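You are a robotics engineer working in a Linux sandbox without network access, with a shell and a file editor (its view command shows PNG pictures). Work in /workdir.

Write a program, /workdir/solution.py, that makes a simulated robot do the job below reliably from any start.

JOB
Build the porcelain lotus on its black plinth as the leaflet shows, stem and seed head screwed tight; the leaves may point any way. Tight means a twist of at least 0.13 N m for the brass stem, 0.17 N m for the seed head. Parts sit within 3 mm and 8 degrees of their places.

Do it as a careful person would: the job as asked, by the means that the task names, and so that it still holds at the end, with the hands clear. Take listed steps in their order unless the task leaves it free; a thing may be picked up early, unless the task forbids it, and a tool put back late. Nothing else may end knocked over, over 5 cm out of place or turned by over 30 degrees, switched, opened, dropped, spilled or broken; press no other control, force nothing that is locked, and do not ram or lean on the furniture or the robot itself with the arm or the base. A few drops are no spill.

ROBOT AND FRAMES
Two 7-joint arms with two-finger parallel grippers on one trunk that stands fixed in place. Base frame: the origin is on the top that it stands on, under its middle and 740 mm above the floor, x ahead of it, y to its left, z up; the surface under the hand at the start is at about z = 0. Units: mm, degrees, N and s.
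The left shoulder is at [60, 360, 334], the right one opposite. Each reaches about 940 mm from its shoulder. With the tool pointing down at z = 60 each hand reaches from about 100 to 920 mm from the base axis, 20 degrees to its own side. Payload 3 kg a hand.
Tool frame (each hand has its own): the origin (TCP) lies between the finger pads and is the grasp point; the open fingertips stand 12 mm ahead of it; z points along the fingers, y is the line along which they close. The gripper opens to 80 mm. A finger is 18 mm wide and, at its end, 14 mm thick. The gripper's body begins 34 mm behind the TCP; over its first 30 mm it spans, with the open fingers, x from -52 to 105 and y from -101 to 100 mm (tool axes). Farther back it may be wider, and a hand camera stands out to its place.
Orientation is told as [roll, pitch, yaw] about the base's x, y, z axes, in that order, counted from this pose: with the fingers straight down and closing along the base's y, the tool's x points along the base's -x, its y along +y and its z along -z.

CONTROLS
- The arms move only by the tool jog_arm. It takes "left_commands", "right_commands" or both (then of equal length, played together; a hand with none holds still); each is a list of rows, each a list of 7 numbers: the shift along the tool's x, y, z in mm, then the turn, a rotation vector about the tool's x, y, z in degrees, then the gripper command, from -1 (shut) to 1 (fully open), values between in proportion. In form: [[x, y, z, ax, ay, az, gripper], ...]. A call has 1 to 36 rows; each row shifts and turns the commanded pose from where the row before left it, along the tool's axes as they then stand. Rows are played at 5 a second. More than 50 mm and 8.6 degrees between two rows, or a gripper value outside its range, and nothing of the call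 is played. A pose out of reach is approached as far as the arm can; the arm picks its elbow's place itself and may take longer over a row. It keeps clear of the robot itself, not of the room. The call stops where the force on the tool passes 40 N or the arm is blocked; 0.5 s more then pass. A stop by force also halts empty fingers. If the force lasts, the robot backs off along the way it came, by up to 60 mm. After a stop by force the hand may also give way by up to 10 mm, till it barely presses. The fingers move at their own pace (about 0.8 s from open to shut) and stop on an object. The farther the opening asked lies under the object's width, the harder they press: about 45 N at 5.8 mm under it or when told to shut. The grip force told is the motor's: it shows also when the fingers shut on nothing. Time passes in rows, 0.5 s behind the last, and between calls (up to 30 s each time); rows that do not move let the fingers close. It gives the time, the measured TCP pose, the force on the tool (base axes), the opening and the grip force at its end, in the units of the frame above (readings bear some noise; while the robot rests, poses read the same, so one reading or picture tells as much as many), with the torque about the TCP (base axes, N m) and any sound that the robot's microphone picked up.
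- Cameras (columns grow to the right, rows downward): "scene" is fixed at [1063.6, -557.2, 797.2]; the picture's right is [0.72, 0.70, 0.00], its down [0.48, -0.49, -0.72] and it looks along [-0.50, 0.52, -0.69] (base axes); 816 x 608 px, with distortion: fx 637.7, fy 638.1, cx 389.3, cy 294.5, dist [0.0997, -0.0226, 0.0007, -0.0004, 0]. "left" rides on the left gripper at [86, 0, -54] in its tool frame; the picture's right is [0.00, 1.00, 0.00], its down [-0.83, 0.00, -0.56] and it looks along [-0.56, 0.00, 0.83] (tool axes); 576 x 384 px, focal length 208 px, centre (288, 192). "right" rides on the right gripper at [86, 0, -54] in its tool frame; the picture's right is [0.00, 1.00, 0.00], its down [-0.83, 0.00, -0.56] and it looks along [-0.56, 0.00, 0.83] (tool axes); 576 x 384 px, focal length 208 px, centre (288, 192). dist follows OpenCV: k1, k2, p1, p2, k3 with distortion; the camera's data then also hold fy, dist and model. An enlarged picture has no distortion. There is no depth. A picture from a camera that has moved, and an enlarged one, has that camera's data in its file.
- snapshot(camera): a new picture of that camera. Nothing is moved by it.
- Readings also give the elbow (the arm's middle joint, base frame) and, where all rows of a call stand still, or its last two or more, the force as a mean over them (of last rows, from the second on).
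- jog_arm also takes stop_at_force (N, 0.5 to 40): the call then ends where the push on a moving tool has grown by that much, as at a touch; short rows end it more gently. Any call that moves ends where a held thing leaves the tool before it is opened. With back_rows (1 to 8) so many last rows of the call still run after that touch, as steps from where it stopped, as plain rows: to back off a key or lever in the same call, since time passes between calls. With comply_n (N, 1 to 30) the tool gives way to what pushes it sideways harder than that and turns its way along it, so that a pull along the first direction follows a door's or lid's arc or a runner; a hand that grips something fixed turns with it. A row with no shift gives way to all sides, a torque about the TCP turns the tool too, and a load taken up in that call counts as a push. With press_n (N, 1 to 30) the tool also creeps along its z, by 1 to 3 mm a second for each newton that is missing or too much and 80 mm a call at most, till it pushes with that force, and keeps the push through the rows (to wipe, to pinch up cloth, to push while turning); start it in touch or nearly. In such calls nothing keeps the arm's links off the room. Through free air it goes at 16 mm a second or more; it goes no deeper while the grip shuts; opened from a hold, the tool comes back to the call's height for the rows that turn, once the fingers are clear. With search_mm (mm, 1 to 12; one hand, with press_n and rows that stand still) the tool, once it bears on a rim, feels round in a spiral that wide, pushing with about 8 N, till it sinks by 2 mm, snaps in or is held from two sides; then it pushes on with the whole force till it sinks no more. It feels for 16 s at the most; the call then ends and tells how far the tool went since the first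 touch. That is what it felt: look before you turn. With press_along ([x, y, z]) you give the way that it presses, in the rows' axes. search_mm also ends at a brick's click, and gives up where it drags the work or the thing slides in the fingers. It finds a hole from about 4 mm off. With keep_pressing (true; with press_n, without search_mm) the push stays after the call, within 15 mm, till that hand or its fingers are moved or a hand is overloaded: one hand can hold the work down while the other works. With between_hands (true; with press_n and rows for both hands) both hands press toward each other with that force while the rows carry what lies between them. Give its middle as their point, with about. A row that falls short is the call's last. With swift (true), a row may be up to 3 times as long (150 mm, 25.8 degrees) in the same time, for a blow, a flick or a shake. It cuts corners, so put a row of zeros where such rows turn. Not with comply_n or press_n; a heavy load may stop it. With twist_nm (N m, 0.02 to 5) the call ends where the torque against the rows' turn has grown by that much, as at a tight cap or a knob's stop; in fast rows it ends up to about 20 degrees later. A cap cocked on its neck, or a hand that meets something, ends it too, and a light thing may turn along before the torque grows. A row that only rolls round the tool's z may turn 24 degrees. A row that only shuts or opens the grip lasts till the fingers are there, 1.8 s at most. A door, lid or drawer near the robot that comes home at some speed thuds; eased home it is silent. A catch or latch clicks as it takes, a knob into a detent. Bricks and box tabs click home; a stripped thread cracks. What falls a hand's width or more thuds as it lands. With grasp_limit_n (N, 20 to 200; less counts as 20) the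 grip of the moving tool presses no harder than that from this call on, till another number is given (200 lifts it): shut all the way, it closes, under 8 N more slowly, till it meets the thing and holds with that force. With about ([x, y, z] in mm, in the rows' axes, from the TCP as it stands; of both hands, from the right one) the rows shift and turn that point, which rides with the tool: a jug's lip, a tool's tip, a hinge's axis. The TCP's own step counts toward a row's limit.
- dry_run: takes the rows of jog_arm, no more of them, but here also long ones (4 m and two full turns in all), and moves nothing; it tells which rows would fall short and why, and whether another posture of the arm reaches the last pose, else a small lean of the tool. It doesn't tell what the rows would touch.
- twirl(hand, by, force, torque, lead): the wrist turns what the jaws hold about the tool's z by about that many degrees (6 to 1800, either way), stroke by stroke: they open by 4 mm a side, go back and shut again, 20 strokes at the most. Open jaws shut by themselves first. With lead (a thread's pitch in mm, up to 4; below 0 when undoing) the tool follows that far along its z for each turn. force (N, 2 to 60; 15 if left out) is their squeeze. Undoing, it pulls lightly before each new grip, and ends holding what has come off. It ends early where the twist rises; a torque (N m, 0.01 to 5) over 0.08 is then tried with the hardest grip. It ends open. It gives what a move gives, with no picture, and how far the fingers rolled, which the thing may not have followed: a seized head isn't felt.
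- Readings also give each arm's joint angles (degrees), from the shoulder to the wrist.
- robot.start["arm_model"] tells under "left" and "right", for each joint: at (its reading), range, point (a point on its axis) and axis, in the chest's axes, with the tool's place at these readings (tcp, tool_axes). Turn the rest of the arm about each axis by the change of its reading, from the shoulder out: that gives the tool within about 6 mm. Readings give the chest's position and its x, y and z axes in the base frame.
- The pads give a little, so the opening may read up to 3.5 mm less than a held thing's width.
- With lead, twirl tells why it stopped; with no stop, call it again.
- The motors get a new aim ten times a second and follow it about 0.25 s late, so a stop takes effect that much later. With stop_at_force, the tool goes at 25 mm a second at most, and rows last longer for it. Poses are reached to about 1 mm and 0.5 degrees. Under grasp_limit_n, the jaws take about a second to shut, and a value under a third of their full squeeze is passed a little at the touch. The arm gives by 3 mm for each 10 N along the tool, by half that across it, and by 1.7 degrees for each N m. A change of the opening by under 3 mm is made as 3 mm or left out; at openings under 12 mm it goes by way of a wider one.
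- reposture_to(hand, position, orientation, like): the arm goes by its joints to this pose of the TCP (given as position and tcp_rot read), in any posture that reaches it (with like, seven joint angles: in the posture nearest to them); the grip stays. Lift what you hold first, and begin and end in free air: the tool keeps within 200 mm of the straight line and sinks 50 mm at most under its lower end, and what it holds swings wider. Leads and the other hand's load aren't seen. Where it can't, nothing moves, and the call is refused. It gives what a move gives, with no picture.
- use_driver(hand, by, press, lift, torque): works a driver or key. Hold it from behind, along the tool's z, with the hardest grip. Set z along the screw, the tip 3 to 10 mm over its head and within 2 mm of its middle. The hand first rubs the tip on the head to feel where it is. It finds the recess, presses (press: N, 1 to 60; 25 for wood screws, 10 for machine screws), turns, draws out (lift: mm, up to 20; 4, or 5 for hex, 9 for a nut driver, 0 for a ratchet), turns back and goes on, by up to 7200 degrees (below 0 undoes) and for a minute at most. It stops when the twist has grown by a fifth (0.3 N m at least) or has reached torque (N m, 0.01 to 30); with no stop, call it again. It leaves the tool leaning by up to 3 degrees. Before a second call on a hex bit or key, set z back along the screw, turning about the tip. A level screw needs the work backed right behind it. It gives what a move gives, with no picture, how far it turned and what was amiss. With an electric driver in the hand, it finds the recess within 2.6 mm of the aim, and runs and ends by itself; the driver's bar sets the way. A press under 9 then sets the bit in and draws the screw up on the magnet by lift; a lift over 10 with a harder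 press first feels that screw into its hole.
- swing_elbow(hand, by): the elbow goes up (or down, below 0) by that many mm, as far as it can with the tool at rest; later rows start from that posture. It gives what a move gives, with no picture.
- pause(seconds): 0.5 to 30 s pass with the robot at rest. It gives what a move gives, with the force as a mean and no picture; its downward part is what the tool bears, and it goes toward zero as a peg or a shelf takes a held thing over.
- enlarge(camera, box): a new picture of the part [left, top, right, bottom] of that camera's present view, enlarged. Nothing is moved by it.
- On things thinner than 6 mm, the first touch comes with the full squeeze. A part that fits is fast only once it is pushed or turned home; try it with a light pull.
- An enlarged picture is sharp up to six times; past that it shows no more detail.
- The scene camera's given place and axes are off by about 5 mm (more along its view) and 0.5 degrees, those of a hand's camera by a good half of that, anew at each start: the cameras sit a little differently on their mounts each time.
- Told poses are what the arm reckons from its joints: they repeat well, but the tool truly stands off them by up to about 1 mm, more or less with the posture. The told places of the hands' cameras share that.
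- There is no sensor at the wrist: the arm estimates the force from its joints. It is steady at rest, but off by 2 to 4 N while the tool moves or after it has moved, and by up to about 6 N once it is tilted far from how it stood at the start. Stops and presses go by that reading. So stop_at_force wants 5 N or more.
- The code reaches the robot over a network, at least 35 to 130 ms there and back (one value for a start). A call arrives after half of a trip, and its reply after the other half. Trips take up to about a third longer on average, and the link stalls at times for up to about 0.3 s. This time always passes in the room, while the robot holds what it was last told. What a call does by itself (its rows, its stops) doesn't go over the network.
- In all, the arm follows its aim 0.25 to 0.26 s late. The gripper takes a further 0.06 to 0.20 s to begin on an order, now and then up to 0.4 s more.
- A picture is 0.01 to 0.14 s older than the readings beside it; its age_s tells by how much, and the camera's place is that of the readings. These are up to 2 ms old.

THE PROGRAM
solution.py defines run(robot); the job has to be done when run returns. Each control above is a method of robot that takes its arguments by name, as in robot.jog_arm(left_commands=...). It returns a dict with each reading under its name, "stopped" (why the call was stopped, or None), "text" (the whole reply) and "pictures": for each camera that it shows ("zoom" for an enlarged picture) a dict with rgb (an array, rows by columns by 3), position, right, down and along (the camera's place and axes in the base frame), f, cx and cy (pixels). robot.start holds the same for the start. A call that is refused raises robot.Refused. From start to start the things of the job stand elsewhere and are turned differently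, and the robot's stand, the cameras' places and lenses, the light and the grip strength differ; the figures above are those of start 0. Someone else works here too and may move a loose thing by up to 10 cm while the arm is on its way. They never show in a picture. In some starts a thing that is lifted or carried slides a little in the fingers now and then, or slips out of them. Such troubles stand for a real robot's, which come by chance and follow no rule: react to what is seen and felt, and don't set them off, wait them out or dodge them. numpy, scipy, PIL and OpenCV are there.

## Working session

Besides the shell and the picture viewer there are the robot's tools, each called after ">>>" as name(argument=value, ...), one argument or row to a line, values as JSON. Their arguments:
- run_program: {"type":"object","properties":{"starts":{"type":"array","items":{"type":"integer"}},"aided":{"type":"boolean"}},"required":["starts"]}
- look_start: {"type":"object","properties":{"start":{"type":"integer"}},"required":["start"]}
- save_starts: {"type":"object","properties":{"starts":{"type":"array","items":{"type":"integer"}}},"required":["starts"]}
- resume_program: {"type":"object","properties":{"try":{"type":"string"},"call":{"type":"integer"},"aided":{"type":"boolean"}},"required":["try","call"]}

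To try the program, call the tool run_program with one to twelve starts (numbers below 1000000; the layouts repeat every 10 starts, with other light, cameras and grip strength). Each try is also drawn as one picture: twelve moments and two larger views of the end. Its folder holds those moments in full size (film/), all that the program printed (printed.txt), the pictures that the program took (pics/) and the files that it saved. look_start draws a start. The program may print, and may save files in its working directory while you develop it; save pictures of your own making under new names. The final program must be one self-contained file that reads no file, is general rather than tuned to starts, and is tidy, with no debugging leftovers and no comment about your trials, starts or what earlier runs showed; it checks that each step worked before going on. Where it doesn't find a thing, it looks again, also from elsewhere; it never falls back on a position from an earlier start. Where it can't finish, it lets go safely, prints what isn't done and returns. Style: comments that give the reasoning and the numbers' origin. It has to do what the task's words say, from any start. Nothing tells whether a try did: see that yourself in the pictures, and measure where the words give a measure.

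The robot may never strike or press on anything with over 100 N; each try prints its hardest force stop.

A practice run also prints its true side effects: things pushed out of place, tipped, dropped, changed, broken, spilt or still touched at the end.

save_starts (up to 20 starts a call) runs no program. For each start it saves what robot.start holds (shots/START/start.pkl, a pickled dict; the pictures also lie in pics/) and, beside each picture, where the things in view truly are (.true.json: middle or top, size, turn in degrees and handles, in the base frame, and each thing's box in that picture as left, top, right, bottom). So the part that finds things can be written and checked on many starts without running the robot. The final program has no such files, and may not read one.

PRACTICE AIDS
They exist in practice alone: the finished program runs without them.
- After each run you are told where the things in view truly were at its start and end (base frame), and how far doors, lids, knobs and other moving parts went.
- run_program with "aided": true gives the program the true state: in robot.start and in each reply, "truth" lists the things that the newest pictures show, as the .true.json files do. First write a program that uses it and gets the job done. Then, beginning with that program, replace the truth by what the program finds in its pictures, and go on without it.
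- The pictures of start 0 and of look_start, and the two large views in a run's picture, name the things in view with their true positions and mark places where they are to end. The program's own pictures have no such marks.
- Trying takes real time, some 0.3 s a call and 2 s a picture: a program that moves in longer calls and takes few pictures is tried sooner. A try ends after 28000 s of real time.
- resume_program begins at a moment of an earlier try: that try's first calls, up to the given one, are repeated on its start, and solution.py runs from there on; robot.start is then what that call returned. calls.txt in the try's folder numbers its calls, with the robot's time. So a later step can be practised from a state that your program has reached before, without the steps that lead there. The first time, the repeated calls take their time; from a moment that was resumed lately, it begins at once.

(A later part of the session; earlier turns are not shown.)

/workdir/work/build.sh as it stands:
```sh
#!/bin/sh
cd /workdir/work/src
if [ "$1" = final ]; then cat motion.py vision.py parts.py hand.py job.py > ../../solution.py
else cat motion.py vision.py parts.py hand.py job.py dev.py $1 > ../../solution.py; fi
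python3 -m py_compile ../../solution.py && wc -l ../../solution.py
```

```bash
cd /workdir/work; cat src/hand.py src/dev.py src/x_sab.py
```

```text
# ---------------------------------------------------------------- a hand with its camera

class Setback(Exception):
    """A step did not work."""


def hand_points(opening):
    """Points that fill the hand (tool frame), from boxes measured on its pictures."""
    w = opening / 2
    boxes = [((-9, 9), (w, w + 14), (-10, 9)), ((-9, 9), (w + 4, w + 28), (-35, -10)),      # finger
             ((-18, 18), (0, 101), (-107, -35)), ((-52, -18), (0, 17), (-81, -44)),         # palm, box on its back
             ((-40, 40), (0, 40), (-200, -107)), ((80, 108), (0, 13), (-80, -50))]          # wrist, camera
    stalk = np.linspace([29, 0, -88], [80, 0, -67], 20)
    half = np.vstack([stalk] + [grid(*[np.linspace(a, b, int((b - a) / 6) + 2) for a, b in box]) for box in boxes])
    return np.vstack([half, half * [1, -1, 1]])


TRAVEL = 255.0      # TCP height that carries any part over the stem's tip (211) and the stem over any part
LOOKOUTS = [(500, 330, 470, 22), (400, 330, 430, 34), (600, 330, 380, 16), (480, 520, 400, 22), (480, 150, 400, 22)]


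def aloft(point):
    return point * [1, 1, 0] + TRAVEL * UP


class Hand(Arm):
    """A lookout is a camera place (x, y on the hand's own side, z) and the hand's pitch. The
    first one shows that whole side of the table and is out of the other hand's way."""

    def __init__(self, robot, name):
        super().__init__(robot, name)
        self.mount = np.zeros(6)
        self.held = self.source = None      # the part in the tool's frame; the grasp that picked it up
        self.outward = np.zeros(3)          # the way out from under the flower
        told = View(robot.start['pictures'][name], self.mount)
        self.lens_place, self.lens_axes = self.R.T @ (told.eye - self.p), self.R.T @ told.axes
        self.f, self.centre = told.f, told.centre

    def play(self, rows, **options):
        complete = super().play(rows, **options)
        if self.held and (self.width < 3 or 'left the tool' in (self.reply['stopped'] or '')):
            kind, self.held = self.held.kind, None
            raise Setback(f'the {kind.name} slipped out')
        return complete

    def move(self, *poses, **options):
        """As go, but it has to arrive. After a press, or with the arm folded up, a call may end short."""
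        for _ in range(3):
            if not self.go(*poses, **options) and 'force' in self.reply['stopped']:
                break
            if np.linalg.norm(self.p - poses[-1][0]) < 4:
                return
            if not self.reply['stopped']:
                poses = poses[-1:]
        raise Setback(f'the {self.name} hand did not get through: {self.reply["stopped"]}')

    def camera_at(self, place, pitch):
        R = attitude(0, pitch)
        return place - R @ self.lens_place, R

    def to_lookout(self, lookout=LOOKOUTS[0]):
        x, y, z, pitch = lookout
        pose = self.camera_at(np.array([x, y * self.side, z]), pitch)
        if np.linalg.norm(pose[0] - self.p) > 5:
            self.opening = 80.0
            self.move(pose)

    def picture(self, box=None):
        """The camera's picture, whole or enlarged. Its told place gives the tool's pose anew."""
        time.sleep(0.4)         # the arm still creeps when a move returns
        if box is None:
            picture = self.robot.snapshot(camera=self.name)['pictures'][self.name]
        else:
            picture = self.robot.enlarge(camera=self.name, box=[int(v) for v in box])['pictures']['zoom']
        self.R = np.column_stack([picture['right'], picture['down'], picture['along']]) @ self.lens_axes.T
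        self.p = picture['position'] - self.R @ self.lens_place
        return picture

    def calibrate(self):
        for lookout in LOOKOUTS:
            self.to_lookout(lookout)
            self.mount, score = mount_error(self.picture([144, 192, 432, 384]), self.p, self.R, self.opening)
            if score > 0.6:
                return
        raise Setback(f'the {self.name} camera does not show its fingers')

    def survey(self):
        return Survey(View(self.picture(), self.mount))

    def zoom(self, points, margin):
        """An enlarged view of these points and so many mm around them."""
        around = np.reshape(points, (-1, 1, 3)) + margin * np.vstack([np.eye(3), -np.eye(3)])
        q = ((around.reshape(-1, 3) - self.p) @ self.R - self.lens_place) @ self.lens_axes - self.mount[:3]
        pixels = self.centre + self.f * q[:, :2] / np.maximum(q[:, 2:], 1)
        low, high = pixels.min(0), pixels.max(0)
        half = np.clip(np.ceil(max((high - low) / [6, 4])), 16, 96) * np.array([3, 2])      # from 1 to 6 times
        middle = np.clip(np.round((low + high) / 2), half, [576, 384] - half)
        return View(self.picture([*(middle - half), *(middle + half)]), self.mount)

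    def stereo(self, points, margin):
        """Two views from 140 mm apart, with the fingers at travelling height. The arm cannot fold
        to bring the camera nearer than x = 340, so from there it looks back."""
        x, y, _ = points.mean(0)
        views, pitch = [], np.interp(x, [290, 390], [45, 20])
        for dy in (70, -70) if self.p[1] > y else (-70, 70):
            self.move(self.camera_at(np.array([max(x - 50, 340), y + dy, TRAVEL + 95]), pitch))
            views.append(self.zoom(points, margin))
        return views

    def come_down(self, p, R, outward=np.zeros(3)):
        """From travelling height to this pose, straight down at `outward` from it and then inward."""
        self.move((aloft(p + outward), R))
        self.outward = outward
        self.move((p + outward, R), (p, R))

    def rise(self):
        """Up to travelling height."""
        clear, self.outward = self.p + self.outward, np.zeros(3)
        if self.p[2] < TRAVEL - 5:
            self.move((clear, self.R), (aloft(clear), self.R))

    def let_go(self):
        """Opens by 4 mm a side and draws back along the fingers."""
        self.held = None
        self.grip(self.width + 8)
        self.move((self.p - 40 * self.R[:, 2], self.R), step=25)
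        self.rise()

    def swivel(self, centre, degrees, advance=0.0):
        """Turns clockwise (from above) about the upright through centre, sinking by advance."""
        fractions = np.linspace(0, 1, int(abs(degrees) / 7.5) + 2)[1:]
        return self.go(*[(centre + turn(UP, -f * degrees) @ (self.p - centre) - f * advance * UP,
                          turn(UP, -f * degrees) @ self.R) for f in fractions])

    def look_in_hand(self):
        """Finds how the held part sits now: it may have slid or turned between the pads."""
        kind = self.held.kind
        was = self.held.moved(self.p, self.R)
        was.kind = LEAF_HUB if kind in LEAVES else kind     # the palm hides the blade
        view = self.zoom(was.points, 8)
        part = stem_in_hand(view, was, self.p, self.R) if kind is STEM else part_in_hand(view, was, self.p, self.R)
        if part.score([view]) < 0.75 * SURE:        # the hand hides some of it
            raise Setback(f'the {kind.name} cannot be made out in the hand')
        self.held = Part(kind, part.place, part.axes).seen_from(self.p, self.R)

    def look_at(self, near):
        """The stem or the seed head between the open fingers. The stem's thread would mislead the
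        fit from here, so it is left out, and the stem's height is taken as given."""
        kind, view = ROD if near.kind is STEM else near.kind, self.zoom(near.points, 8)
        places = near.place + grid(steps(7, 1), steps(7, 1), [0])[:, None]
        place, axes = best_pose(kind.shape[::2], [view], places, spins(kind.period, 4), 1.2)
        part = Part(kind, *refine(kind.shape, [view], place, axes, *((FLAT, ()) if kind is ROD else (np.eye(3), UP))))
        if part.score([view]) < SURE:
            raise Setback(f'the {kind.name} is no longer where it was')
        return Part(near.kind, part.place, part.axes)

    @property
    def pitch_needed(self):
        """The hand's pitch at which the held part stands upright."""
        return np.degrees(np.arctan2(self.held.axes[0, 2], -self.held.axes[2, 2]))

    def upright(self, yaw):
        """Tool axes near this yaw that hold the part upright."""
        axis = self.held.axes[:, 2]
        if axis[2] < -np.cos(np.radians(1.5)):      # within what the fit can tell
            return attitude(yaw)
        R = attitude(yaw, self.pitch_needed)
        return righting(R @ axis, UP) @ R


# ---- development logging
import pickle, functools, traceback, time as _time
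_LOG, _TXT, _CTX = [], open('log.txt', 'w'), ['']
np.set_printoptions(suppress=True, precision=2, linewidth=200)
_NAMES = {"leaf's hub": 'leaf', 'plinth': 'plinth', 'stem': 'brass', 'bead': 'bead', 'large leaf': 'large', 'small leaf': 'small lotus', 'sepal ring': 'sepal', 'widest ring': 'widest',
          'wide ring': 'wide p', 'narrow ring': 'narrow', 'smallest ring': 'smallest', 'seed head': 'seed'}
_ST = dict(clock=0, truth=None)
def note(*a):
    print(f"[{_ST['clock']:6.1f}]", *a, file=_TXT, flush=True)
def _ps(p): return f'{p.kind.name} {p.place} ax {np.degrees(p.axes[:, 2])} yaw {p.yaw:.1f}'
def _tr(kind, near):
    T = [t for t in _ST['truth'] or [] if _NAMES[kind.name] in t['name']]
    if not T: return ''
    t = min(T, key=lambda t: np.linalg.norm(np.array(t['centre']) - near)); return f"TRUE {t['centre']} yaw {t['yaw']} tilt {t['tilt']}"
class _Spy:
    def __init__(s, robot): s._r = robot
    def __getattr__(s, n):
        f = getattr(s._r, n)
        if n in ('start', 'Refused'): return f
        def g(**k):
            r = f(**k)
            _ST['clock'] = r.get('clock', _ST['clock'])
            if _ST['clock'] > _ST.get('cap', 2000): raise RuntimeError('clock cap')
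            if r.get('truth'): _ST['truth'] = r['truth']
            if n == 'jog_arm':
                h = 'left' if 'left_commands' in k else 'right'
                snd = [l for l in r['text'].split('\n') if 'sound' in l.lower()]
                _LOG.append(dict(tag='jog', ctx=_CTX[-1], hand=h, clock=r['clock'], rows=k[h + '_commands'], opts={a: b for a, b in k.items() if 'commands' not in a},
                                 r={a: b for a, b in r.items() if a not in ('pictures', 'truth')}))
                if r['stopped'] or snd or 'short' in r['text']: note('   jog', _CTX[-1], h, (r['stopped'] or '')[:60], snd, [l[:90] for l in r['text'].split('\n') if 'short' in l], r[h + '_position'], r[h + '_force'], r[h + '_width'])
            return r
        return g
def _wrap(owner, name, after=None):
    f = owner[name] if isinstance(owner, dict) else getattr(owner, name)
    @functools.wraps(f)
    def g(*a, **k):
        _CTX.append(name)
        try:
            r = f(*a, **k)
        except Setback as e:
            if not hasattr(e, 'told'): e.told = note('SETBACK in', name, e)
            raise
        finally:
            _CTX.pop()
        if after: after(r, *a, **k)
        return r
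    owner.__setitem__(name, g) if isinstance(owner, dict) else setattr(owner, name, g)
def _pic(pic, hand, box=None):
    d = {k: v for k, v in pic.items() if k != 'rgb'}; d['png'] = cv2.imencode('.jpg', pic['rgb'], [1, 96, cv2.IMWRITE_JPEG_SAMPLING_FACTOR, cv2.IMWRITE_JPEG_SAMPLING_FACTOR_444])[1]
    _ST['n'] = _ST.get('n', -1) + 1
    _LOG.append(dict(tag='pic', n=_ST['n'], ctx='/'.join(_CTX[1:]), hand=hand.name, p=hand.p.copy(), R=hand.R.copy(), width=hand.width, mount=hand.mount, pic=d, truth=_ST['truth'], clock=_ST['clock'],
                     held=hand.held and (hand.held.kind.name, hand.held.place.copy(), hand.held.axes.copy()), step=_ST.get('step')))
_wrap(Hand, 'picture', _pic)
_wrap(Hand, 'calibrate', lambda r, h: note('mount', h.name, h.mount))
_score = Part.score
def _sc(p, views):
    s = _score(p, views); _ST['score'] = s
    if _CTX[-1] not in ('recognise', 'part_in_hand'): note(f"  #{_ST['n']} {_CTX[-1]} {s:.2f}", _ps(p), _tr(p.kind, p.place))
    return s
Part.score = _sc
_wrap(globals(), 'recognise', lambda r, kind, views, near, table: note(f"  #{_ST['n']} recognise {kind.name} at {near.mean(0)} {r[0]:.2f}", r[1] and _ps(r[1]), _tr(kind, near.mean(0))))
_wrap(globals(), 'part_in_hand')
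_wrap(Hand, 'look_in_hand', lambda r, h: note('    held', _ps(h.held), 'w', h.width))
_wrap(Lotus, 'choose_grasp', lambda r, s, h, *a: note('  grasp', h.name, r[0], round(h.split(r[1])[0]), h.split(r[1])[1], 'out', r[2]))
_wrap(Lotus, 'pick_up', lambda r, s, h, *a: note('    picked', _ps(h.held), 'w', h.width, h.reply[h.name + '_grasp_force']))
_wrap(Lotus, 'sight_post', lambda r, s, h: note(f"  #{_ST['n']} post", r, 'plinth', s.plinth.place))
_wrap(Lotus, 'thread', lambda r, s, h: note('  threaded base', h.held.moved(h.p, h.R).place, 'lowest', round(s.lowest_base(h), 1), 'tcp', h.p, round(h.split(h.R)[0]), h.split(h.R)[1], h.reply[h.name + '_force']))
def _tq(r, h, *a):
    note('    turn', h.name, round(a[-2] if len(a) > 2 else a[-1] if np.ndim(a[0]) else a[0]), 'T', h.reply[h.name + '_ft_torque'], 'F', h.reply[h.name + '_force'], h.reply[h.name + '_grasp_force'], h.width, h.p)
_wrap(Hand, 'swivel', _tq); _wrap(Arm, 'roll', lambda r, h, *a: a[0] > 0 and _tq(r, h, *a))
_wrap(Lotus, 'hold_plinth', lambda r, s, h: note('  hold', h.name, h.p, h.reply[h.name + '_force']))
_wrap(Lotus, 'feel_foot', lambda r, s, h: note('    felt', _ps(h.held)))
for _n in ('find', 'find_plinth', 'fit_plinth', 'inspect', 'screw', 'tighten_foot', 'tighten_head', 'put_back', 'clear_hands', 'approach', 'line_up'): _wrap(Lotus, _n)
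for _n in ('survey', 'let_go', 'look_at'): _wrap(Hand, _n)
_add = Lotus.add
def _add2(s, kind, *a):
    pickle.dump(_LOG, open('log.pkl', 'wb'))
    _ST['step'] = (len(s.stack), kind.name); note('==', len(s.stack), kind.name, 'elbows', [h.reply[h.name + '_elbow'] for h in s.hands]); return _add(s, kind, *a)
Lotus.add = _add2
def _all(tag):
    note('ALL', tag, ' '.join(f"{t['name'][:10].replace(' ', '_')}:{t['centre'][2]:.0f}/{t['yaw']:.0f}/{t['tilt']}" for t in _ST['truth'] or [] if abs(t['centre'][1]) < 130 and 'leaflet' not in t['name']))
_wrap(Lotus, 'side_view', lambda r, s, h, k: _all('inspect'))
_wrap(Lotus, 'turn_ring', lambda r, s, h, ring, d: note('  TURN_RING', ring.kind.name, round(d, 1)))
_wrap(Lotus, 'stroke', lambda r, s, *a: s.stack and _all('stroke'))
_swivel = Hand.swivel
def _sw2(h, centre, *a):
    if _CTX[-1] == 'tighten_foot': h.zoom(centre + 38 * UP, 16)
    r = _swivel(h, centre, *a)
    if _CTX[-1] == 'tighten_foot': h.zoom(centre + 38 * UP, 16)
    return r
Hand.swivel = _sw2
_run = run
def run(robot):
    try:
        _run(_Spy(robot))
        note('END')
    except Exception:
        note(traceback.format_exc()); print(traceback.format_exc()[-600:])
    finally:
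        pickle.dump(_LOG, open('log.pkl', 'wb'))

# ---- sabotage: lets each part fall once on its way, in starts whose number is in the range
import os as _os, random as _random
_START = int(_os.getcwd().rsplit('start', 1)[-1]) if 'start' in _os.getcwd() else -1
note('cwd', _os.getcwd())
if 1000 <= _START < 2000:
    _ST['cap'] = 2600
    _rng, _dropped, _approach = _random.Random(_START), set(), Lotus.approach
    def _ap2(s, hand, top):
        kind = hand.held.kind
        if len(s.stack) not in _dropped and (kind is not BEAD or _rng.random() < 0.4):
            _dropped.add(len(s.stack))
            R = s.threading_axes(hand); yaw = hand.split(R)[0]
            rows = hand.rows([(aloft(s.plinth.place + 60 * heading(yaw)), attitude(yaw, min(hand.pitch_needed, 40)))], 35, 8)
            k = _rng.randrange(len(rows) + 1)
            rows = [[*map(float, r), -1.0 if i < k else (hand.width + 6) / 40 - 1] for i, r in enumerate(rows + [[0] * 6] * 2)][:k + 3]
            hand.read(hand.robot.jog_arm(**{hand.name + '_commands': rows}))
            note('SAB', kind.name, k, 'at', hand.p, 'from stem', np.hypot(*(hand.p - s.plinth.place)[:2]).round())
            hand.grip(0)
        return _approach(s, hand, top)
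    Lotus.approach = _ap2
    _add3 = Lotus.add
    def _add4(s, kind):
        try:
            return _add3(s, kind)
        except Setback as e:
            note('SKIPPED', kind.name, e); s.clear_hands()
            if kind is STEM: raise
            _dropped.discard(len(s.stack))
    Lotus.add = _add4
    _find = Lotus.find
    def _find2(s, kind):
        try:
            return _find(s, kind)
        except Setback:
            note('LOST', [(t['centre'], t['tilt']) for t in _ST['truth'] if _NAMES[kind.name] in t['name']])
            raise RuntimeError('lost')
    Lotus.find = _find2
    def _add5(s, kind):
        try:
            return _add4(s, kind)
        except RuntimeError as e:
            if str(e) != 'lost' or kind is STEM: raise
            note('SKIPPED', kind.name); _dropped.discard(len(s.stack))
    Lotus.add = _add5
    _screw = Lotus.screw
    def _screw2(s, hand, kind, height):
        if kind is SEED_HEAD and len(s.stack) < 11: raise RuntimeError('short stack')
        return _screw(s, hand, kind, height)
    Lotus.screw = _screw2
```

```bash
cd /workdir/work; cat src/job.py
```

```text
# ---------------------------------------------------------------- the job

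@dataclass
class Grip:
    height: float           # of the TCP over the part's underside; the fingertips stay off its petals or stalk
    pitches: tuple          # of the hand against the part's axis, best first
    width: float            # what the jaws read on it
    opening: float          # for the approach
    force: float = 200      # no limit


FIRM = 32       # N; the pads then slip on the stem's foot or the seed head at about twice the twist asked for
# At a pitch of 40 degrees the stem passes the palm, so low parts can be brought near their seats.
GRIPS = {STEM: Grip(155, (0, 40), 8, 30), BEAD: Grip(17.5, (40, 25, 0), 17, 32),
         LARGE_LEAF: Grip(17.5, (40, 25, 0), 17, 32), SMALL_LEAF: Grip(17.5, (40, 25, 0), 17, 32),
         SEPALS: Grip(17.5, (0, 20, 40), 17, 26), WIDEST: Grip(20, (0, 14, -22), 17, 25),
         WIDE: Grip(20.5, (0, 14, -22), 17, 25), NARROW: Grip(22.5, (0, 14, -22), 17, 24),
         SMALLEST: Grip(26, (0, 20, 45), 57, 70, 20),       # too tight for fingers inside: by two opposite tips
         SEED_HEAD: Grip(24, (0, 40, -22), 26, 40, FIRM)}

ORDER = (STEM, BEAD, LARGE_LEAF, BEAD, SMALL_LEAF, BEAD, SEPALS, WIDEST, WIDE, NARROW, SMALLEST, SEED_HEAD)
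PETAL_YAWS = {SEPALS: 90, WIDEST: 0, WIDE: 22.5, NARROW: 90, SMALLEST: 0}      # the leaflet's view from above
DRAG = {SEPALS: 1, WIDEST: 3, WIDE: 4, NARROW: 5, SMALLEST: 6}
TURNS, LEAD = {STEM: 4, SEED_HEAD: 6}, 1.25        # from resting on the thread to its stop; M8
FIRST_TURN = 45     # degrees that make a thread catch, so that the part can be let go
TIP_TOP = PLINTH_TOP + STEM_LENGTH
SURE = 0.36         # a part that is there scores 0.45 to 0.9, a wrong guess about 0.25
SHOULDER = TIP_TOP - 13.5       # where the thread ends and the full rod begins
PECKS = [0.75 * np.sqrt(k) * heading(137.5 * k) for k in range(20)]     # a sunflower's spiral, 1.3 mm apart


class Lotus:
    def __init__(self, robot):
        self.hands = [Hand(robot, 'right'), Hand(robot, 'left')]
        self.plinth, self.stack = None, []      # the stack lists the parts that sit

    def other(self, hand):
        return self.hands[hand is self.hands[0]]

    @property
    def level(self):
        """The height at which the next part belongs."""
        return PLINTH_TOP + sum(part.kind.height for part in self.stack)

    def wanted_yaw(self, kind):
        """The leaves point ahead, which leaves both sides free for a hand to hold the plinth."""
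        return 0 if kind in LEAVES else wrap(self.plinth.yaw, 90) + PETAL_YAWS[kind] + DRAG[kind]

    def in_flower(self, points):
        """How many of these points come within 12 mm of the stem or of a part on it."""
        near, z = np.zeros(points.shape[:-1], bool), points[..., 2]
        for part in self.stack:
            kind, base = part.kind, part.place[2]
            radius = kind.size if kind in LEAVES else kind.reach
            middle = self.plinth.place + (kind.reach - radius) * heading(part.yaw)
            within = np.hypot(points[..., 0] - middle[0], points[..., 1] - middle[1]) < radius + 12
            near |= within & (z > base - 12) & (z < base + kind.top + 12)
        return near.sum()

    # ------------------------------------------------ finding

    def fit_plinth(self, view, near):
        """Updates the plinth's pose from a view from the side, where the flower hides little of it."""
        places = near * [1, 1, 0] + grid(steps(33, 3), steps(33, 3), [0])[:, None]
        place, axes = best_pose(PLINTH.shape[::2], [view], places, spins(90, 4), 2.5)
        plinth = Part(PLINTH, *refine(PLINTH.shape, [view], place, axes, FLAT, UP, (4, 3, 2, 1.5, 1, 1)))
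        if plinth.score([view]) > 0.5:      # a fit with only one side right reaches that
            self.plinth = plinth
        return self.plinth is plinth

    def find_plinth(self, hand, survey):
        return any(self.fit_plinth(hand.zoom(spot, 110), spot[0]) for _, spot in survey.spots(PLINTH)[:2])

    def surveys(self, lookout):
        """What both hands see from this lookout."""
        for hand in self.hands:
            hand.to_lookout()
        surveys = {}
        for hand in self.hands:
            hand.to_lookout(lookout)
            surveys[hand] = hand.survey()
        return surveys

    def find(self, kind):
        """Such a part, the hand on its side, and that hand's survey."""
        for lookout in LOOKOUTS:
            surveys = self.surveys(lookout)
            if not any(self.find_plinth(*pair) for pair in surveys.items()):
                continue
            spots = [(merit, spot, hand) for hand in self.hands for merit, spot in surveys[hand].spots(kind)
                     if (spot.mean(0) - self.plinth.place)[1] * hand.side > -20]
            for _, spot, hand in sorted(spots, key=lambda found: -found[0]):
                if self.on_flower(spot[0], surveys[hand].view.eye):
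                    continue
                self.other(hand).to_lookout()
                views = hand.stereo(spot, kind.reach + 22 - 0.5 * kind.size * (kind in LEAVES))
                score, part = recognise(kind, views, spot, surveys[hand].table)
                if score > SURE and np.hypot(*(part.place - self.plinth.place)[:2]) > 12:
                    return hand, part, surveys[hand]
        raise Setback(f'no {kind.name} is to be seen')

    def on_flower(self, spot, eye):
        """Whether the line of sight to this spot passes the parts that are on the stem."""
        sight = np.linspace(spot, eye, 60)
        sight = sight[sight[:, 2] < self.level]
        return len(self.stack) > 1 and np.hypot(*(sight - self.plinth.place)[:, :2].T).min() < 30

    # ------------------------------------------------ picking up

    def grasps(self, part):
        """TCP poses that hold the part so that it can go on the stem, each with a cost."""
        grip, kind = GRIPS[part.kind], part.kind
        if part.tilt > 60:      # on its side: from above, with its top toward the camera
            R = attitude(np.degrees(np.arctan2(-part.axes[1, 2], -part.axes[0, 2])))
            if kind is BEAD:
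                return [(0, part.at(9) + 3 * UP, turn(UP, way) @ R) for way in (0, 180)]
            R = righting(R[:, 0], part.axes[:, 2]) @ R
            return [(abs(length - 95), part.at(length) - 4 * R[:, 2], R) for length in (95, 80, 110)]
        yaws = (part.yaw + steps(30, 10) if kind in LEAVES else           # the blade lies under the hand
                part.yaw + np.arange(30, 360, 60) if kind is SMALLEST else np.arange(0, 360, 10))
        return [(100 * rank + 0.6 * abs(yaw - part.yaw) * (kind in LEAVES),
                 part.at(grip.height + 0.1 * abs(pitch) * (kind in PETAL_YAWS)),
                 righting(UP, part.axes[:, 2]) @ attitude(yaw, pitch))
                for rank, pitch in enumerate(grip.pitches) for yaw in yaws]

    def choose_grasp(self, hand, part, survey, avoid):
        """The grasp in reach whose way in and out is the clearest, with the wrist well inside its
        range. Near the flower that way may have to pass outward of it."""
        points, choices = hand_points(GRIPS[part.kind].opening), []
        radial = (part.at(part.kind.height) - self.plinth.place) * [1, 1, 0]
        distance = np.linalg.norm(radial)
        outs = [0 * UP] + [way * radial / distance for way in (55, 110) if self.stack and 12 < distance < 190]
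        for (cost, p, R), out in product(self.grasps(part), outs):
            back, lifts = -60 * R[:, 2], out + np.outer([14, 70, 130], UP)
            body = p + np.array([0 * UP, back / 3, back, back + out, *lifts])[:, None] + points @ R.T
            yaw, lean = hand.split(R)
            bearing = np.degrees(np.arctan2(p[1] - 360 * hand.side, p[0] - 60))        # from the shoulder
            wrist = aloft(p + back + out) - 210 * R[:, 2] - [60, 360 * hand.side, 334]
            cost += 100 * max(abs(yaw - bearing + 45 * hand.side) - 140, 0)            # joint 7: 164 either way
            cost += 100 * max(np.linalg.norm(wrist) - 735, 0)                          # stretched at 780
            cost += 3 * survey.crowding(body[:5], part).sum() + 0.2 * abs(yaw - 0.8 * lean[1] * hand.side)
            cost += 50 * self.in_flower(body) + 200 * self.in_flower(part.points + lifts[:, None]) + np.linalg.norm(out)
            cost += 300 * sum(abs(wrap(yaw - before)) < 15 for before in avoid)
            choices.append((cost, p, R, out))
        for _, p, R, out in sorted(choices, key=lambda choice: choice[0])[:60]:
            before = p - 60 * R[:, 2]
            if hand.reaches((aloft(before + out), R), (before + out, R), (p, R), (aloft(p + out), R)):
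                return p, R, out
        raise Setback(f'the {part.kind.name} is out of reach')

    def line_up(self, hand, part, survey, avoid):
        """Brings the open hand before the part and looks again: someone may have moved it meanwhile."""
        hand.opening = GRIPS[part.kind].opening
        for _ in range(3):
            hand.rise()
            p, R, out = self.choose_grasp(hand, part, survey, avoid)
            hand.come_down(p - 60 * R[:, 2], R, out)
            view = hand.zoom(part.points, 10)
            seen = from_near_by(view, part)
            if seen.score([view]) < SURE:
                break
            if seen.axes[:, 2] @ part.axes[:, 2] < 0 and part.kind is BEAD:
                seen = seen.reversed()
            if seen.axes[:, 2] @ part.axes[:, 2] > np.cos(np.radians(6)):
                avoid.append(hand.split(R)[0])
                turned = righting(part.axes[:, 2], seen.axes[:, 2])
                return seen, seen.place + turned @ (p - part.place), turned @ R
            part = seen
        raise Setback(f'the {part.kind.name} is no longer where it was')

    def pick_up(self, hand, part, survey, avoid):
        kind, grip = part.kind, GRIPS[part.kind]
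        seen, p, R = self.line_up(hand, part, survey, avoid)
        hand.move((p - 35 * R[:, 2], R))
        if not (hand.go((p - 3 * R[:, 2], R), stop_at_force=10) and hand.settle(p, R)):
            hand.go((p - 60 * R[:, 2], R), step=20)
            raise Setback(f'something is in the way to the {kind.name}')

        hand.grip(0, grasp_limit_n=grip.force)
        if abs(hand.width - grip.width) > 4:
            hand.let_go()
            raise Setback(f'the jaws did not close on the {kind.name}')
        if kind is BEAD and seen.axes[:, 2] @ R[:, 0] < -0.9:
            seen = seen.reversed()
        hand.held, hand.source = seen.seen_from(hand.p, hand.R), (hand.p, hand.R, hand.outward)
        hand.held.place[1] -= hand.held.at(-hand.held.place @ hand.held.axes[:, 2])[1]      # the jaws centre it
        hand.move((hand.p + 14 * UP, hand.R), step=10)
        hand.rise()

    def put_back(self, hand):
        """Sets the held part down where it came from; the stem, whose peg is hard to meet, on the plinth."""
        p, R, out = hand.source
        if hand.held.kind is STEM:
            R = hand.upright(0)
            p = self.plinth.at(PLINTH_TOP - 5) + [0, 33 * hand.side, 0] - R @ hand.held.place
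        hand.rise()
        hand.come_down(p + (14 if out.any() else 35) * UP, R, out)
        for _ in range(3):
            if hand.go((p, R), stop_at_force=7) or 'blocked' not in hand.reply['stopped']:
                break
        hand.let_go()

    # ------------------------------------------------ threading

    def threading_axes(self, hand):
        """Tool axes that hold the part upright and turned as it is to sit."""
        kind = hand.held.kind
        yaw = 0.8 * hand.pitch_needed * hand.side + FIRST_TURN / 2 * (kind in TURNS)      # a leaning hand comes from its own side
        if kind in LEAVES or kind in PETAL_YAWS:
            yaw += wrap(self.wanted_yaw(kind) - hand.held.moved(0, hand.upright(yaw)).yaw, kind.period)
        return hand.upright(yaw)

    def sight_post(self, hand):
        """The foot of the upright through the stud or the stem's tip, as this hand sees it."""
        shape, base = (TIP, PLINTH_TOP * UP) if self.stack else (STUD, 0 * UP)
        view = hand.zoom(self.plinth.place + base + shape[0, 2] * UP, 22)
        places = self.plinth.place + base + grid(steps(8, 0.8), steps(8, 0.8), [0])
        place, axes = refine(shape, [view], *best_pose(shape, [view], places, LEVEL, 0.7), FLAT, reaches=(1, 1, 0.6, 0.4))
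        if scores(shape, [view], place[None], LEVEL, 0.3)[0] > SURE:
            return place - base

    def approach(self, hand, top):
        """Looks at the post from 60 mm aside, where the held part does not hide it, then hovers over it."""
        for lookout in LOOKOUTS:
            R = self.threading_axes(hand)
            yaw = hand.split(R)[0]
            aside, steep = 60 * heading(yaw), attitude(yaw, min(hand.pitch_needed, 40))
            hand.move((aloft(self.plinth.place + aside), steep), step=35)
            hand.look_in_hand()
            hover = (top + 12) * UP - R @ hand.held.place
            hand.move((self.plinth.place + aside + hover, steep))
            post = self.sight_post(hand)
            if post is not None:
                self.plinth.place = post
                hand.move((post + hover, R))
                return
            hand.rise()         # the plinth may have been moved
            hand.move((np.array([500, 330 * hand.side, TRAVEL + 60]), steep))
            self.other(hand).to_lookout(lookout)
            self.find_plinth(self.other(hand), self.other(hand).survey())
            self.other(hand).to_lookout()
        raise Setback('the top of the stem is not to be seen')

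    def feel_foot(self, hand):
        """Touches the stud beside the foot's hole, which tells how far the stem hangs from the hand."""
        p, R = hand.p, hand.R
        hand.move((p + 6.5 * R[:, 1], R))
        if not hand.go((hand.p - 22 * UP, R), stop_at_force=7):
            hand.held.place = hand.held.at(STUD_TOP - hand.held.moved(hand.p, hand.R).place[2])
        hand.move((hand.p + 8 * UP, R), (p * [1, 1, 0] + (hand.p[2] + 8) * UP, R))

    def lowest_base(self, hand):
        """How low the held part can be brought: onto its seat, unless the stem's tip meets the
        hand or the hand meets the parts below before that."""
        kind = hand.held.kind
        if kind in TURNS:
            return self.level + TURNS[kind] * LEAD - 0.5 * (kind is SEED_HEAD)
        body = (hand_points(hand.width) - hand.held.place) @ hand.held.axes
        radius, below = np.hypot(body[:, 0], body[:, 1]), self.stack[-1].kind
        tops = self.level + (below.top - below.height) * (below is not STEM)
        return max(self.level, tops + 4 - body[radius > kind.size, 2].min(), TIP_TOP + 4 - body[radius < 6, 2].min(initial=TIP_TOP))

    def peck(self, hand, p, R, ledge, spread):
        """Lowers the held part, whose underside is at z = 0 for the TCP place p, past this ledge. Where
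        it catches there, it is lifted and tried again in a spiral. Gives the p at which it went by."""
        lowest, above = self.lowest_base(hand), ledge + 4
        for tried in p + spread * np.array(PECKS):
            hand.settle(tried + above * UP, R)
            arrived = hand.go((tried + (lowest - 3 * (hand.held.kind in TURNS)) * UP, R), stop_at_force=7)
            base = hand.p[2] - p[2]
            if arrived or base < max((ledge + lowest) / 2, ledge - 7):
                return tried
            above = base + 3
            hand.move((hand.p + 3 * UP, R))

    def thread(self, hand):
        """Brings the held part down over the stud or the stem. These take it only from about 1 mm
        off, and the stem's shoulder from half that."""
        kind = hand.held.kind
        top = TIP_TOP if self.stack else STUD_TOP
        for _ in range(3):
            self.approach(hand, top)
            if kind is STEM:
                self.feel_foot(hand)
            hand.look_in_hand()
            R = self.threading_axes(hand)
            p = self.plinth.place - R @ hand.held.place
            passed = self.peck(hand, p, R, top, 1)
            if passed is not None and kind not in TURNS and hand.p[2] - p[2] > SHOULDER - 2.5:
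                passed = self.peck(hand, passed, R, SHOULDER, 0.45)
            if passed is not None:
                return
            hand.move((hand.p * [1, 1, 0] + (p[2] + top + 12) * UP, R), step=10)
        raise Setback(f'the {kind.name} does not go on')

    def put_on(self, hand, part, survey, avoid):
        kind = part.kind
        self.pick_up(hand, part, survey, avoid)
        self.thread(hand)
        if kind in TURNS:
            self.plinth.place = hand.held.moved(hand.p, hand.R).place * [1, 1, 0]
            hand.swivel(self.plinth.place, FIRST_TURN, FIRST_TURN * LEAD / 360)
        hand.let_go()

    def side_view(self, hand, wanted):
        """A view of the plinth and the stem, in which heights show against the plinth."""
        R = turn([1, 0, 0], -30 * hand.side) @ attitude(0, 20)
        hand.opening = 80.0
        hand.move((self.plinth.place + [-20, 230 * hand.side, 370] - R @ hand.lens_place, R))
        return hand.zoom(np.vstack([self.plinth.points, wanted.points, self.plinth.at(TIP_TOP + 25)]), 12)

    def inspect(self, hand, kind, level):
        """The pose of such a part on the stem, at this level or above; None if neither hand sees it there."""
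        for hand in (hand, self.other(hand)):
            self.other(hand).to_lookout()
            view = self.side_view(hand, Part(kind, self.plinth.at(level), np.eye(3)))
            if not self.fit_plinth(view, self.plinth.place):
                any(self.find_plinth(*pair) for pair in self.surveys(LOOKOUTS[0]).items())
                continue
            heights = np.arange(level - 6, level + 14 if kind in TURNS else TIP_TOP, 1.5)
            places = self.plinth.place + grid(steps(1, 1), [0], heights)[:, None]
            pose = best_pose(kind.shape[::2], [view], places, spins(kind.period, 4), 1.2)
            pose = refine(kind.shape, [view], *pose, np.eye(3)[::2], UP if kind.period else ())
            if kind in PETAL_YAWS:          # the leaves' weight tilts the loose rings by 4 degrees
                pose = refine(kind.shape, [view], *pose, np.eye(3)[::2], np.eye(3))
            if Part(kind, *pose).score([view]) > SURE:
                return Part(kind, *pose)

    def turn_ring(self, hand, ring, degrees):
        """Turns a seated ring clockwise. The stem keeps the hand from its hub, so the fingers go
        down into the notches on both sides of one petal and take it along."""
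        kind = ring.kind
        yaw = 75 * hand.side + wrap(ring.yaw - 75 * hand.side, kind.period)
        R, tip = attitude(yaw), self.plinth.at(ring.place[2] + kind.top) + (kind.reach - 4) * heading(yaw)
        hand.opening = np.radians(kind.period) * kind.reach - 18        # from notch to notch, less a finger
        hand.come_down(tip + 18 * UP, R)
        hand.go((tip - UP, R), stop_at_force=6)
        hand.move((hand.p + UP, R))
        hand.swivel(self.plinth.place, degrees + np.sign(degrees) * 80 / kind.reach)    # 1.4 mm of play
        hand.swivel(self.plinth.place, -np.sign(degrees) * 80 / kind.reach)
        hand.rise()

    def true_up(self, hand, ring):
        """Sees to it that the topmost ring is turned as in the leaflet."""
        kind, level = ring.kind, self.level - ring.kind.height
        for tolerance in (3.5, 3.5, 4, 5, 6):
            error = wrap(ring.yaw - self.wanted_yaw(kind), kind.period)
            if abs(error) < tolerance:
                return
            self.turn_ring(hand, ring, error)
            ring = self.inspect(hand, kind, level) or ring
        raise Setback(f'the {kind.name} does not turn to its place')

    # ------------------------------------------------ screwing

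    def hold_plinth(self, hand):
        """The plinth is loose and would turn along. Both fingertips press on it, far apart, with the
        hand lying low under the other one: near the middle, or as near as the petals let the camera."""
        hand.opening = 68.0
        hand.move((self.plinth.at(210) + 150 * heading(90 * hand.side), attitude(90 * hand.side, 69)))
        if not self.fit_plinth(hand.zoom(self.plinth.points, 25), self.plinth.place):
            raise Setback('the plinth is no longer where it was')
        yaw, near = 80 * hand.side + wrap(self.plinth.yaw - 80 * hand.side, 90), 55 if self.stack else 28
        hand.move(*[(self.plinth.at(z) + r * heading(yaw), attitude(yaw, 69)) for r, z in ((150, 170), (95, 80), (near, 50))])
        hand.play([[0] * 6] * 6, press_n=22, press_along=[float(v) for v in -UP @ hand.R], keep_pressing=True)

    def stroke(self, hand, part, degrees, sink):
        """Grips the part from above, turns it, and looks where it then stands."""
        grip, R = GRIPS[part.kind], attitude(135 - 85 * hand.side)      # 270 degrees from joint 7's other end
        hand.settle(part.at(grip.height), R)
        hand.grip(0, grasp_limit_n=FIRM)
        if abs(hand.width - grip.width) > 4:
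            raise Setback(f'the jaws did not close on the {part.kind.name}')
        hand.roll(degrees, sink)
        hand.grip(grip.width + 14)
        hand.roll(-degrees)
        return hand.look_at(Part(part.kind, part.at(-sink), part.axes))

    def screw(self, hand, kind, height):
        """Screws the part down by this height, and then tight."""
        helper, grip, R = self.other(hand), GRIPS[kind], attitude(135 - 85 * hand.side)
        self.hold_plinth(helper)
        part = Part(kind, self.plinth.at(self.level + height), np.eye(3))
        hand.opening = grip.width + 14
        hand.move((aloft(part.place) + 10 * UP, R))
        hand.move((part.at(grip.height), R), stop_at_force=10)
        part = hand.look_at(part)
        count = int(np.ceil((360 * height / LEAD + 25) / 270))
        for _ in range(count):
            part = self.stroke(hand, part, (360 * height / LEAD + 25) / count, height / count)
        if kind is STEM:
            hand.rise()
            self.tighten_foot(hand, part.place * [1, 1, 0], helper.split(helper.R)[0] + 180 * hand.side + 12)
        else:
            self.tighten_head(hand, part)
            hand.rise()
        helper.move((helper.p + 12 * UP, helper.R))
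        helper.let_go()

    def tighten_foot(self, hand, post, yaw):
        """The pads slip on the 8 mm rod at about the twist asked for; on the 24 mm foot they give more."""
        R = attitude(yaw, 68)
        p, back = post + (PLINTH_TOP + 16) * UP + 6.5 * heading(yaw), 45 * heading(yaw)
        hand.opening = 36.0
        hand.move((aloft(p + 2.7 * back), R), (p + back + 40 * UP, R), (p + back, R))
        hand.move((p + back / 20, R), stop_at_force=12)
        for _ in range(3):
            hand.settle(p, R)
            hand.grip(0, grasp_limit_n=FIRM)
            if abs(hand.width - 24) > 4:
                raise Setback("the jaws did not close on the stem's foot")
            hand.swivel(post, 24)
            hand.grip(36)
        hand.move((p, R), (p + back, R), (p + back + 40 * UP, R), (aloft(p + 2.7 * back), R))

    def tighten_head(self, hand, head):
        """The wrist's torque is too rough a gauge. The head is tight, and the stem with it, once
        the seeds stand still while the pads slip round it."""
        for _ in range(12):
            before, head = head, self.stroke(hand, head, 22, 0)
            followed = wrap(before.yaw - head.yaw - 11, SEED_HEAD.period) + 11
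            if followed < 3:
                return
            if followed > 12:
                head = self.stroke(hand, head, 180, 0.3)
        raise Setback('the seed head does not come tight')

    # ------------------------------------------------ the whole

    def add(self, kind):
        """Puts the next part on. After each attempt, what is seen on the stem decides how to go on."""
        hand, part, avoid = self.hands[0], None, []
        for attempt in range(8):
            done = kind not in TURNS
            try:
                if part is None:
                    if attempt:
                        self.check_top_ring(hand)
                    hand, *found = self.find(kind)
                    self.put_on(hand, *found, avoid)
                elif kind not in TURNS:     # it hangs on the stem
                    self.put_on(hand, part, self.surveys(LOOKOUTS[0])[hand], avoid)
                if kind in TURNS:
                    height = part.place[2] - self.level + 0.5 if part else (TURNS[kind] - FIRST_TURN / 360) * LEAD
                    self.screw(hand, kind, max(height, 0))
                    done = True
            except Setback as setback:
                print(setback)
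                self.clear_hands()
            if self.plinth is None:
                break
            part = self.inspect(hand, kind, self.level)
            if done and part and abs(part.place[2] - self.level) < (2.5 if kind in TURNS else 4):
                self.stack.append(part)
                return kind in PETAL_YAWS and self.true_up(hand, part)
        raise Setback(f'the {kind.name} could not be brought to its place')

    def check_top_ring(self, hand):
        """A falling part may have turned it."""
        kind = self.stack[-1].kind if self.stack else None
        ring = kind in PETAL_YAWS and self.inspect(hand, kind, self.level - kind.height)
        if ring:
            self.true_up(hand, ring)

    def clear_hands(self):
        """Puts down what is held and takes both hands out of the way, whatever happens meanwhile."""
        for hand in 3 * self.hands:
            try:
                if hand.held:
                    self.put_back(hand)
                if hand.p[2] < TRAVEL - 5:
                    hand.let_go()
                hand.to_lookout()
            except Setback as setback:
                print(setback)

    def build(self):
        for hand in self.hands:
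            hand.calibrate()
        for kind in ORDER:
            self.add(kind)


def run(robot):
    lotus = Lotus(robot)
    try:
        lotus.build()
    except (Setback, robot.Refused) as reason:
        print('Stopped:', reason)
        print('Not done:', ', '.join(kind.name for kind in ORDER[len(lotus.stack):]))
    lotus.clear_hands()
```

```bash
cd /workdir/work; ./build.sh x_sab.py; free -m
```

```text
1478 ../../solution.py
               total        used        free      shared  buff/cache   available
Mem:            3984         292        3755          13         121        3691
Swap:              0           0           0
```

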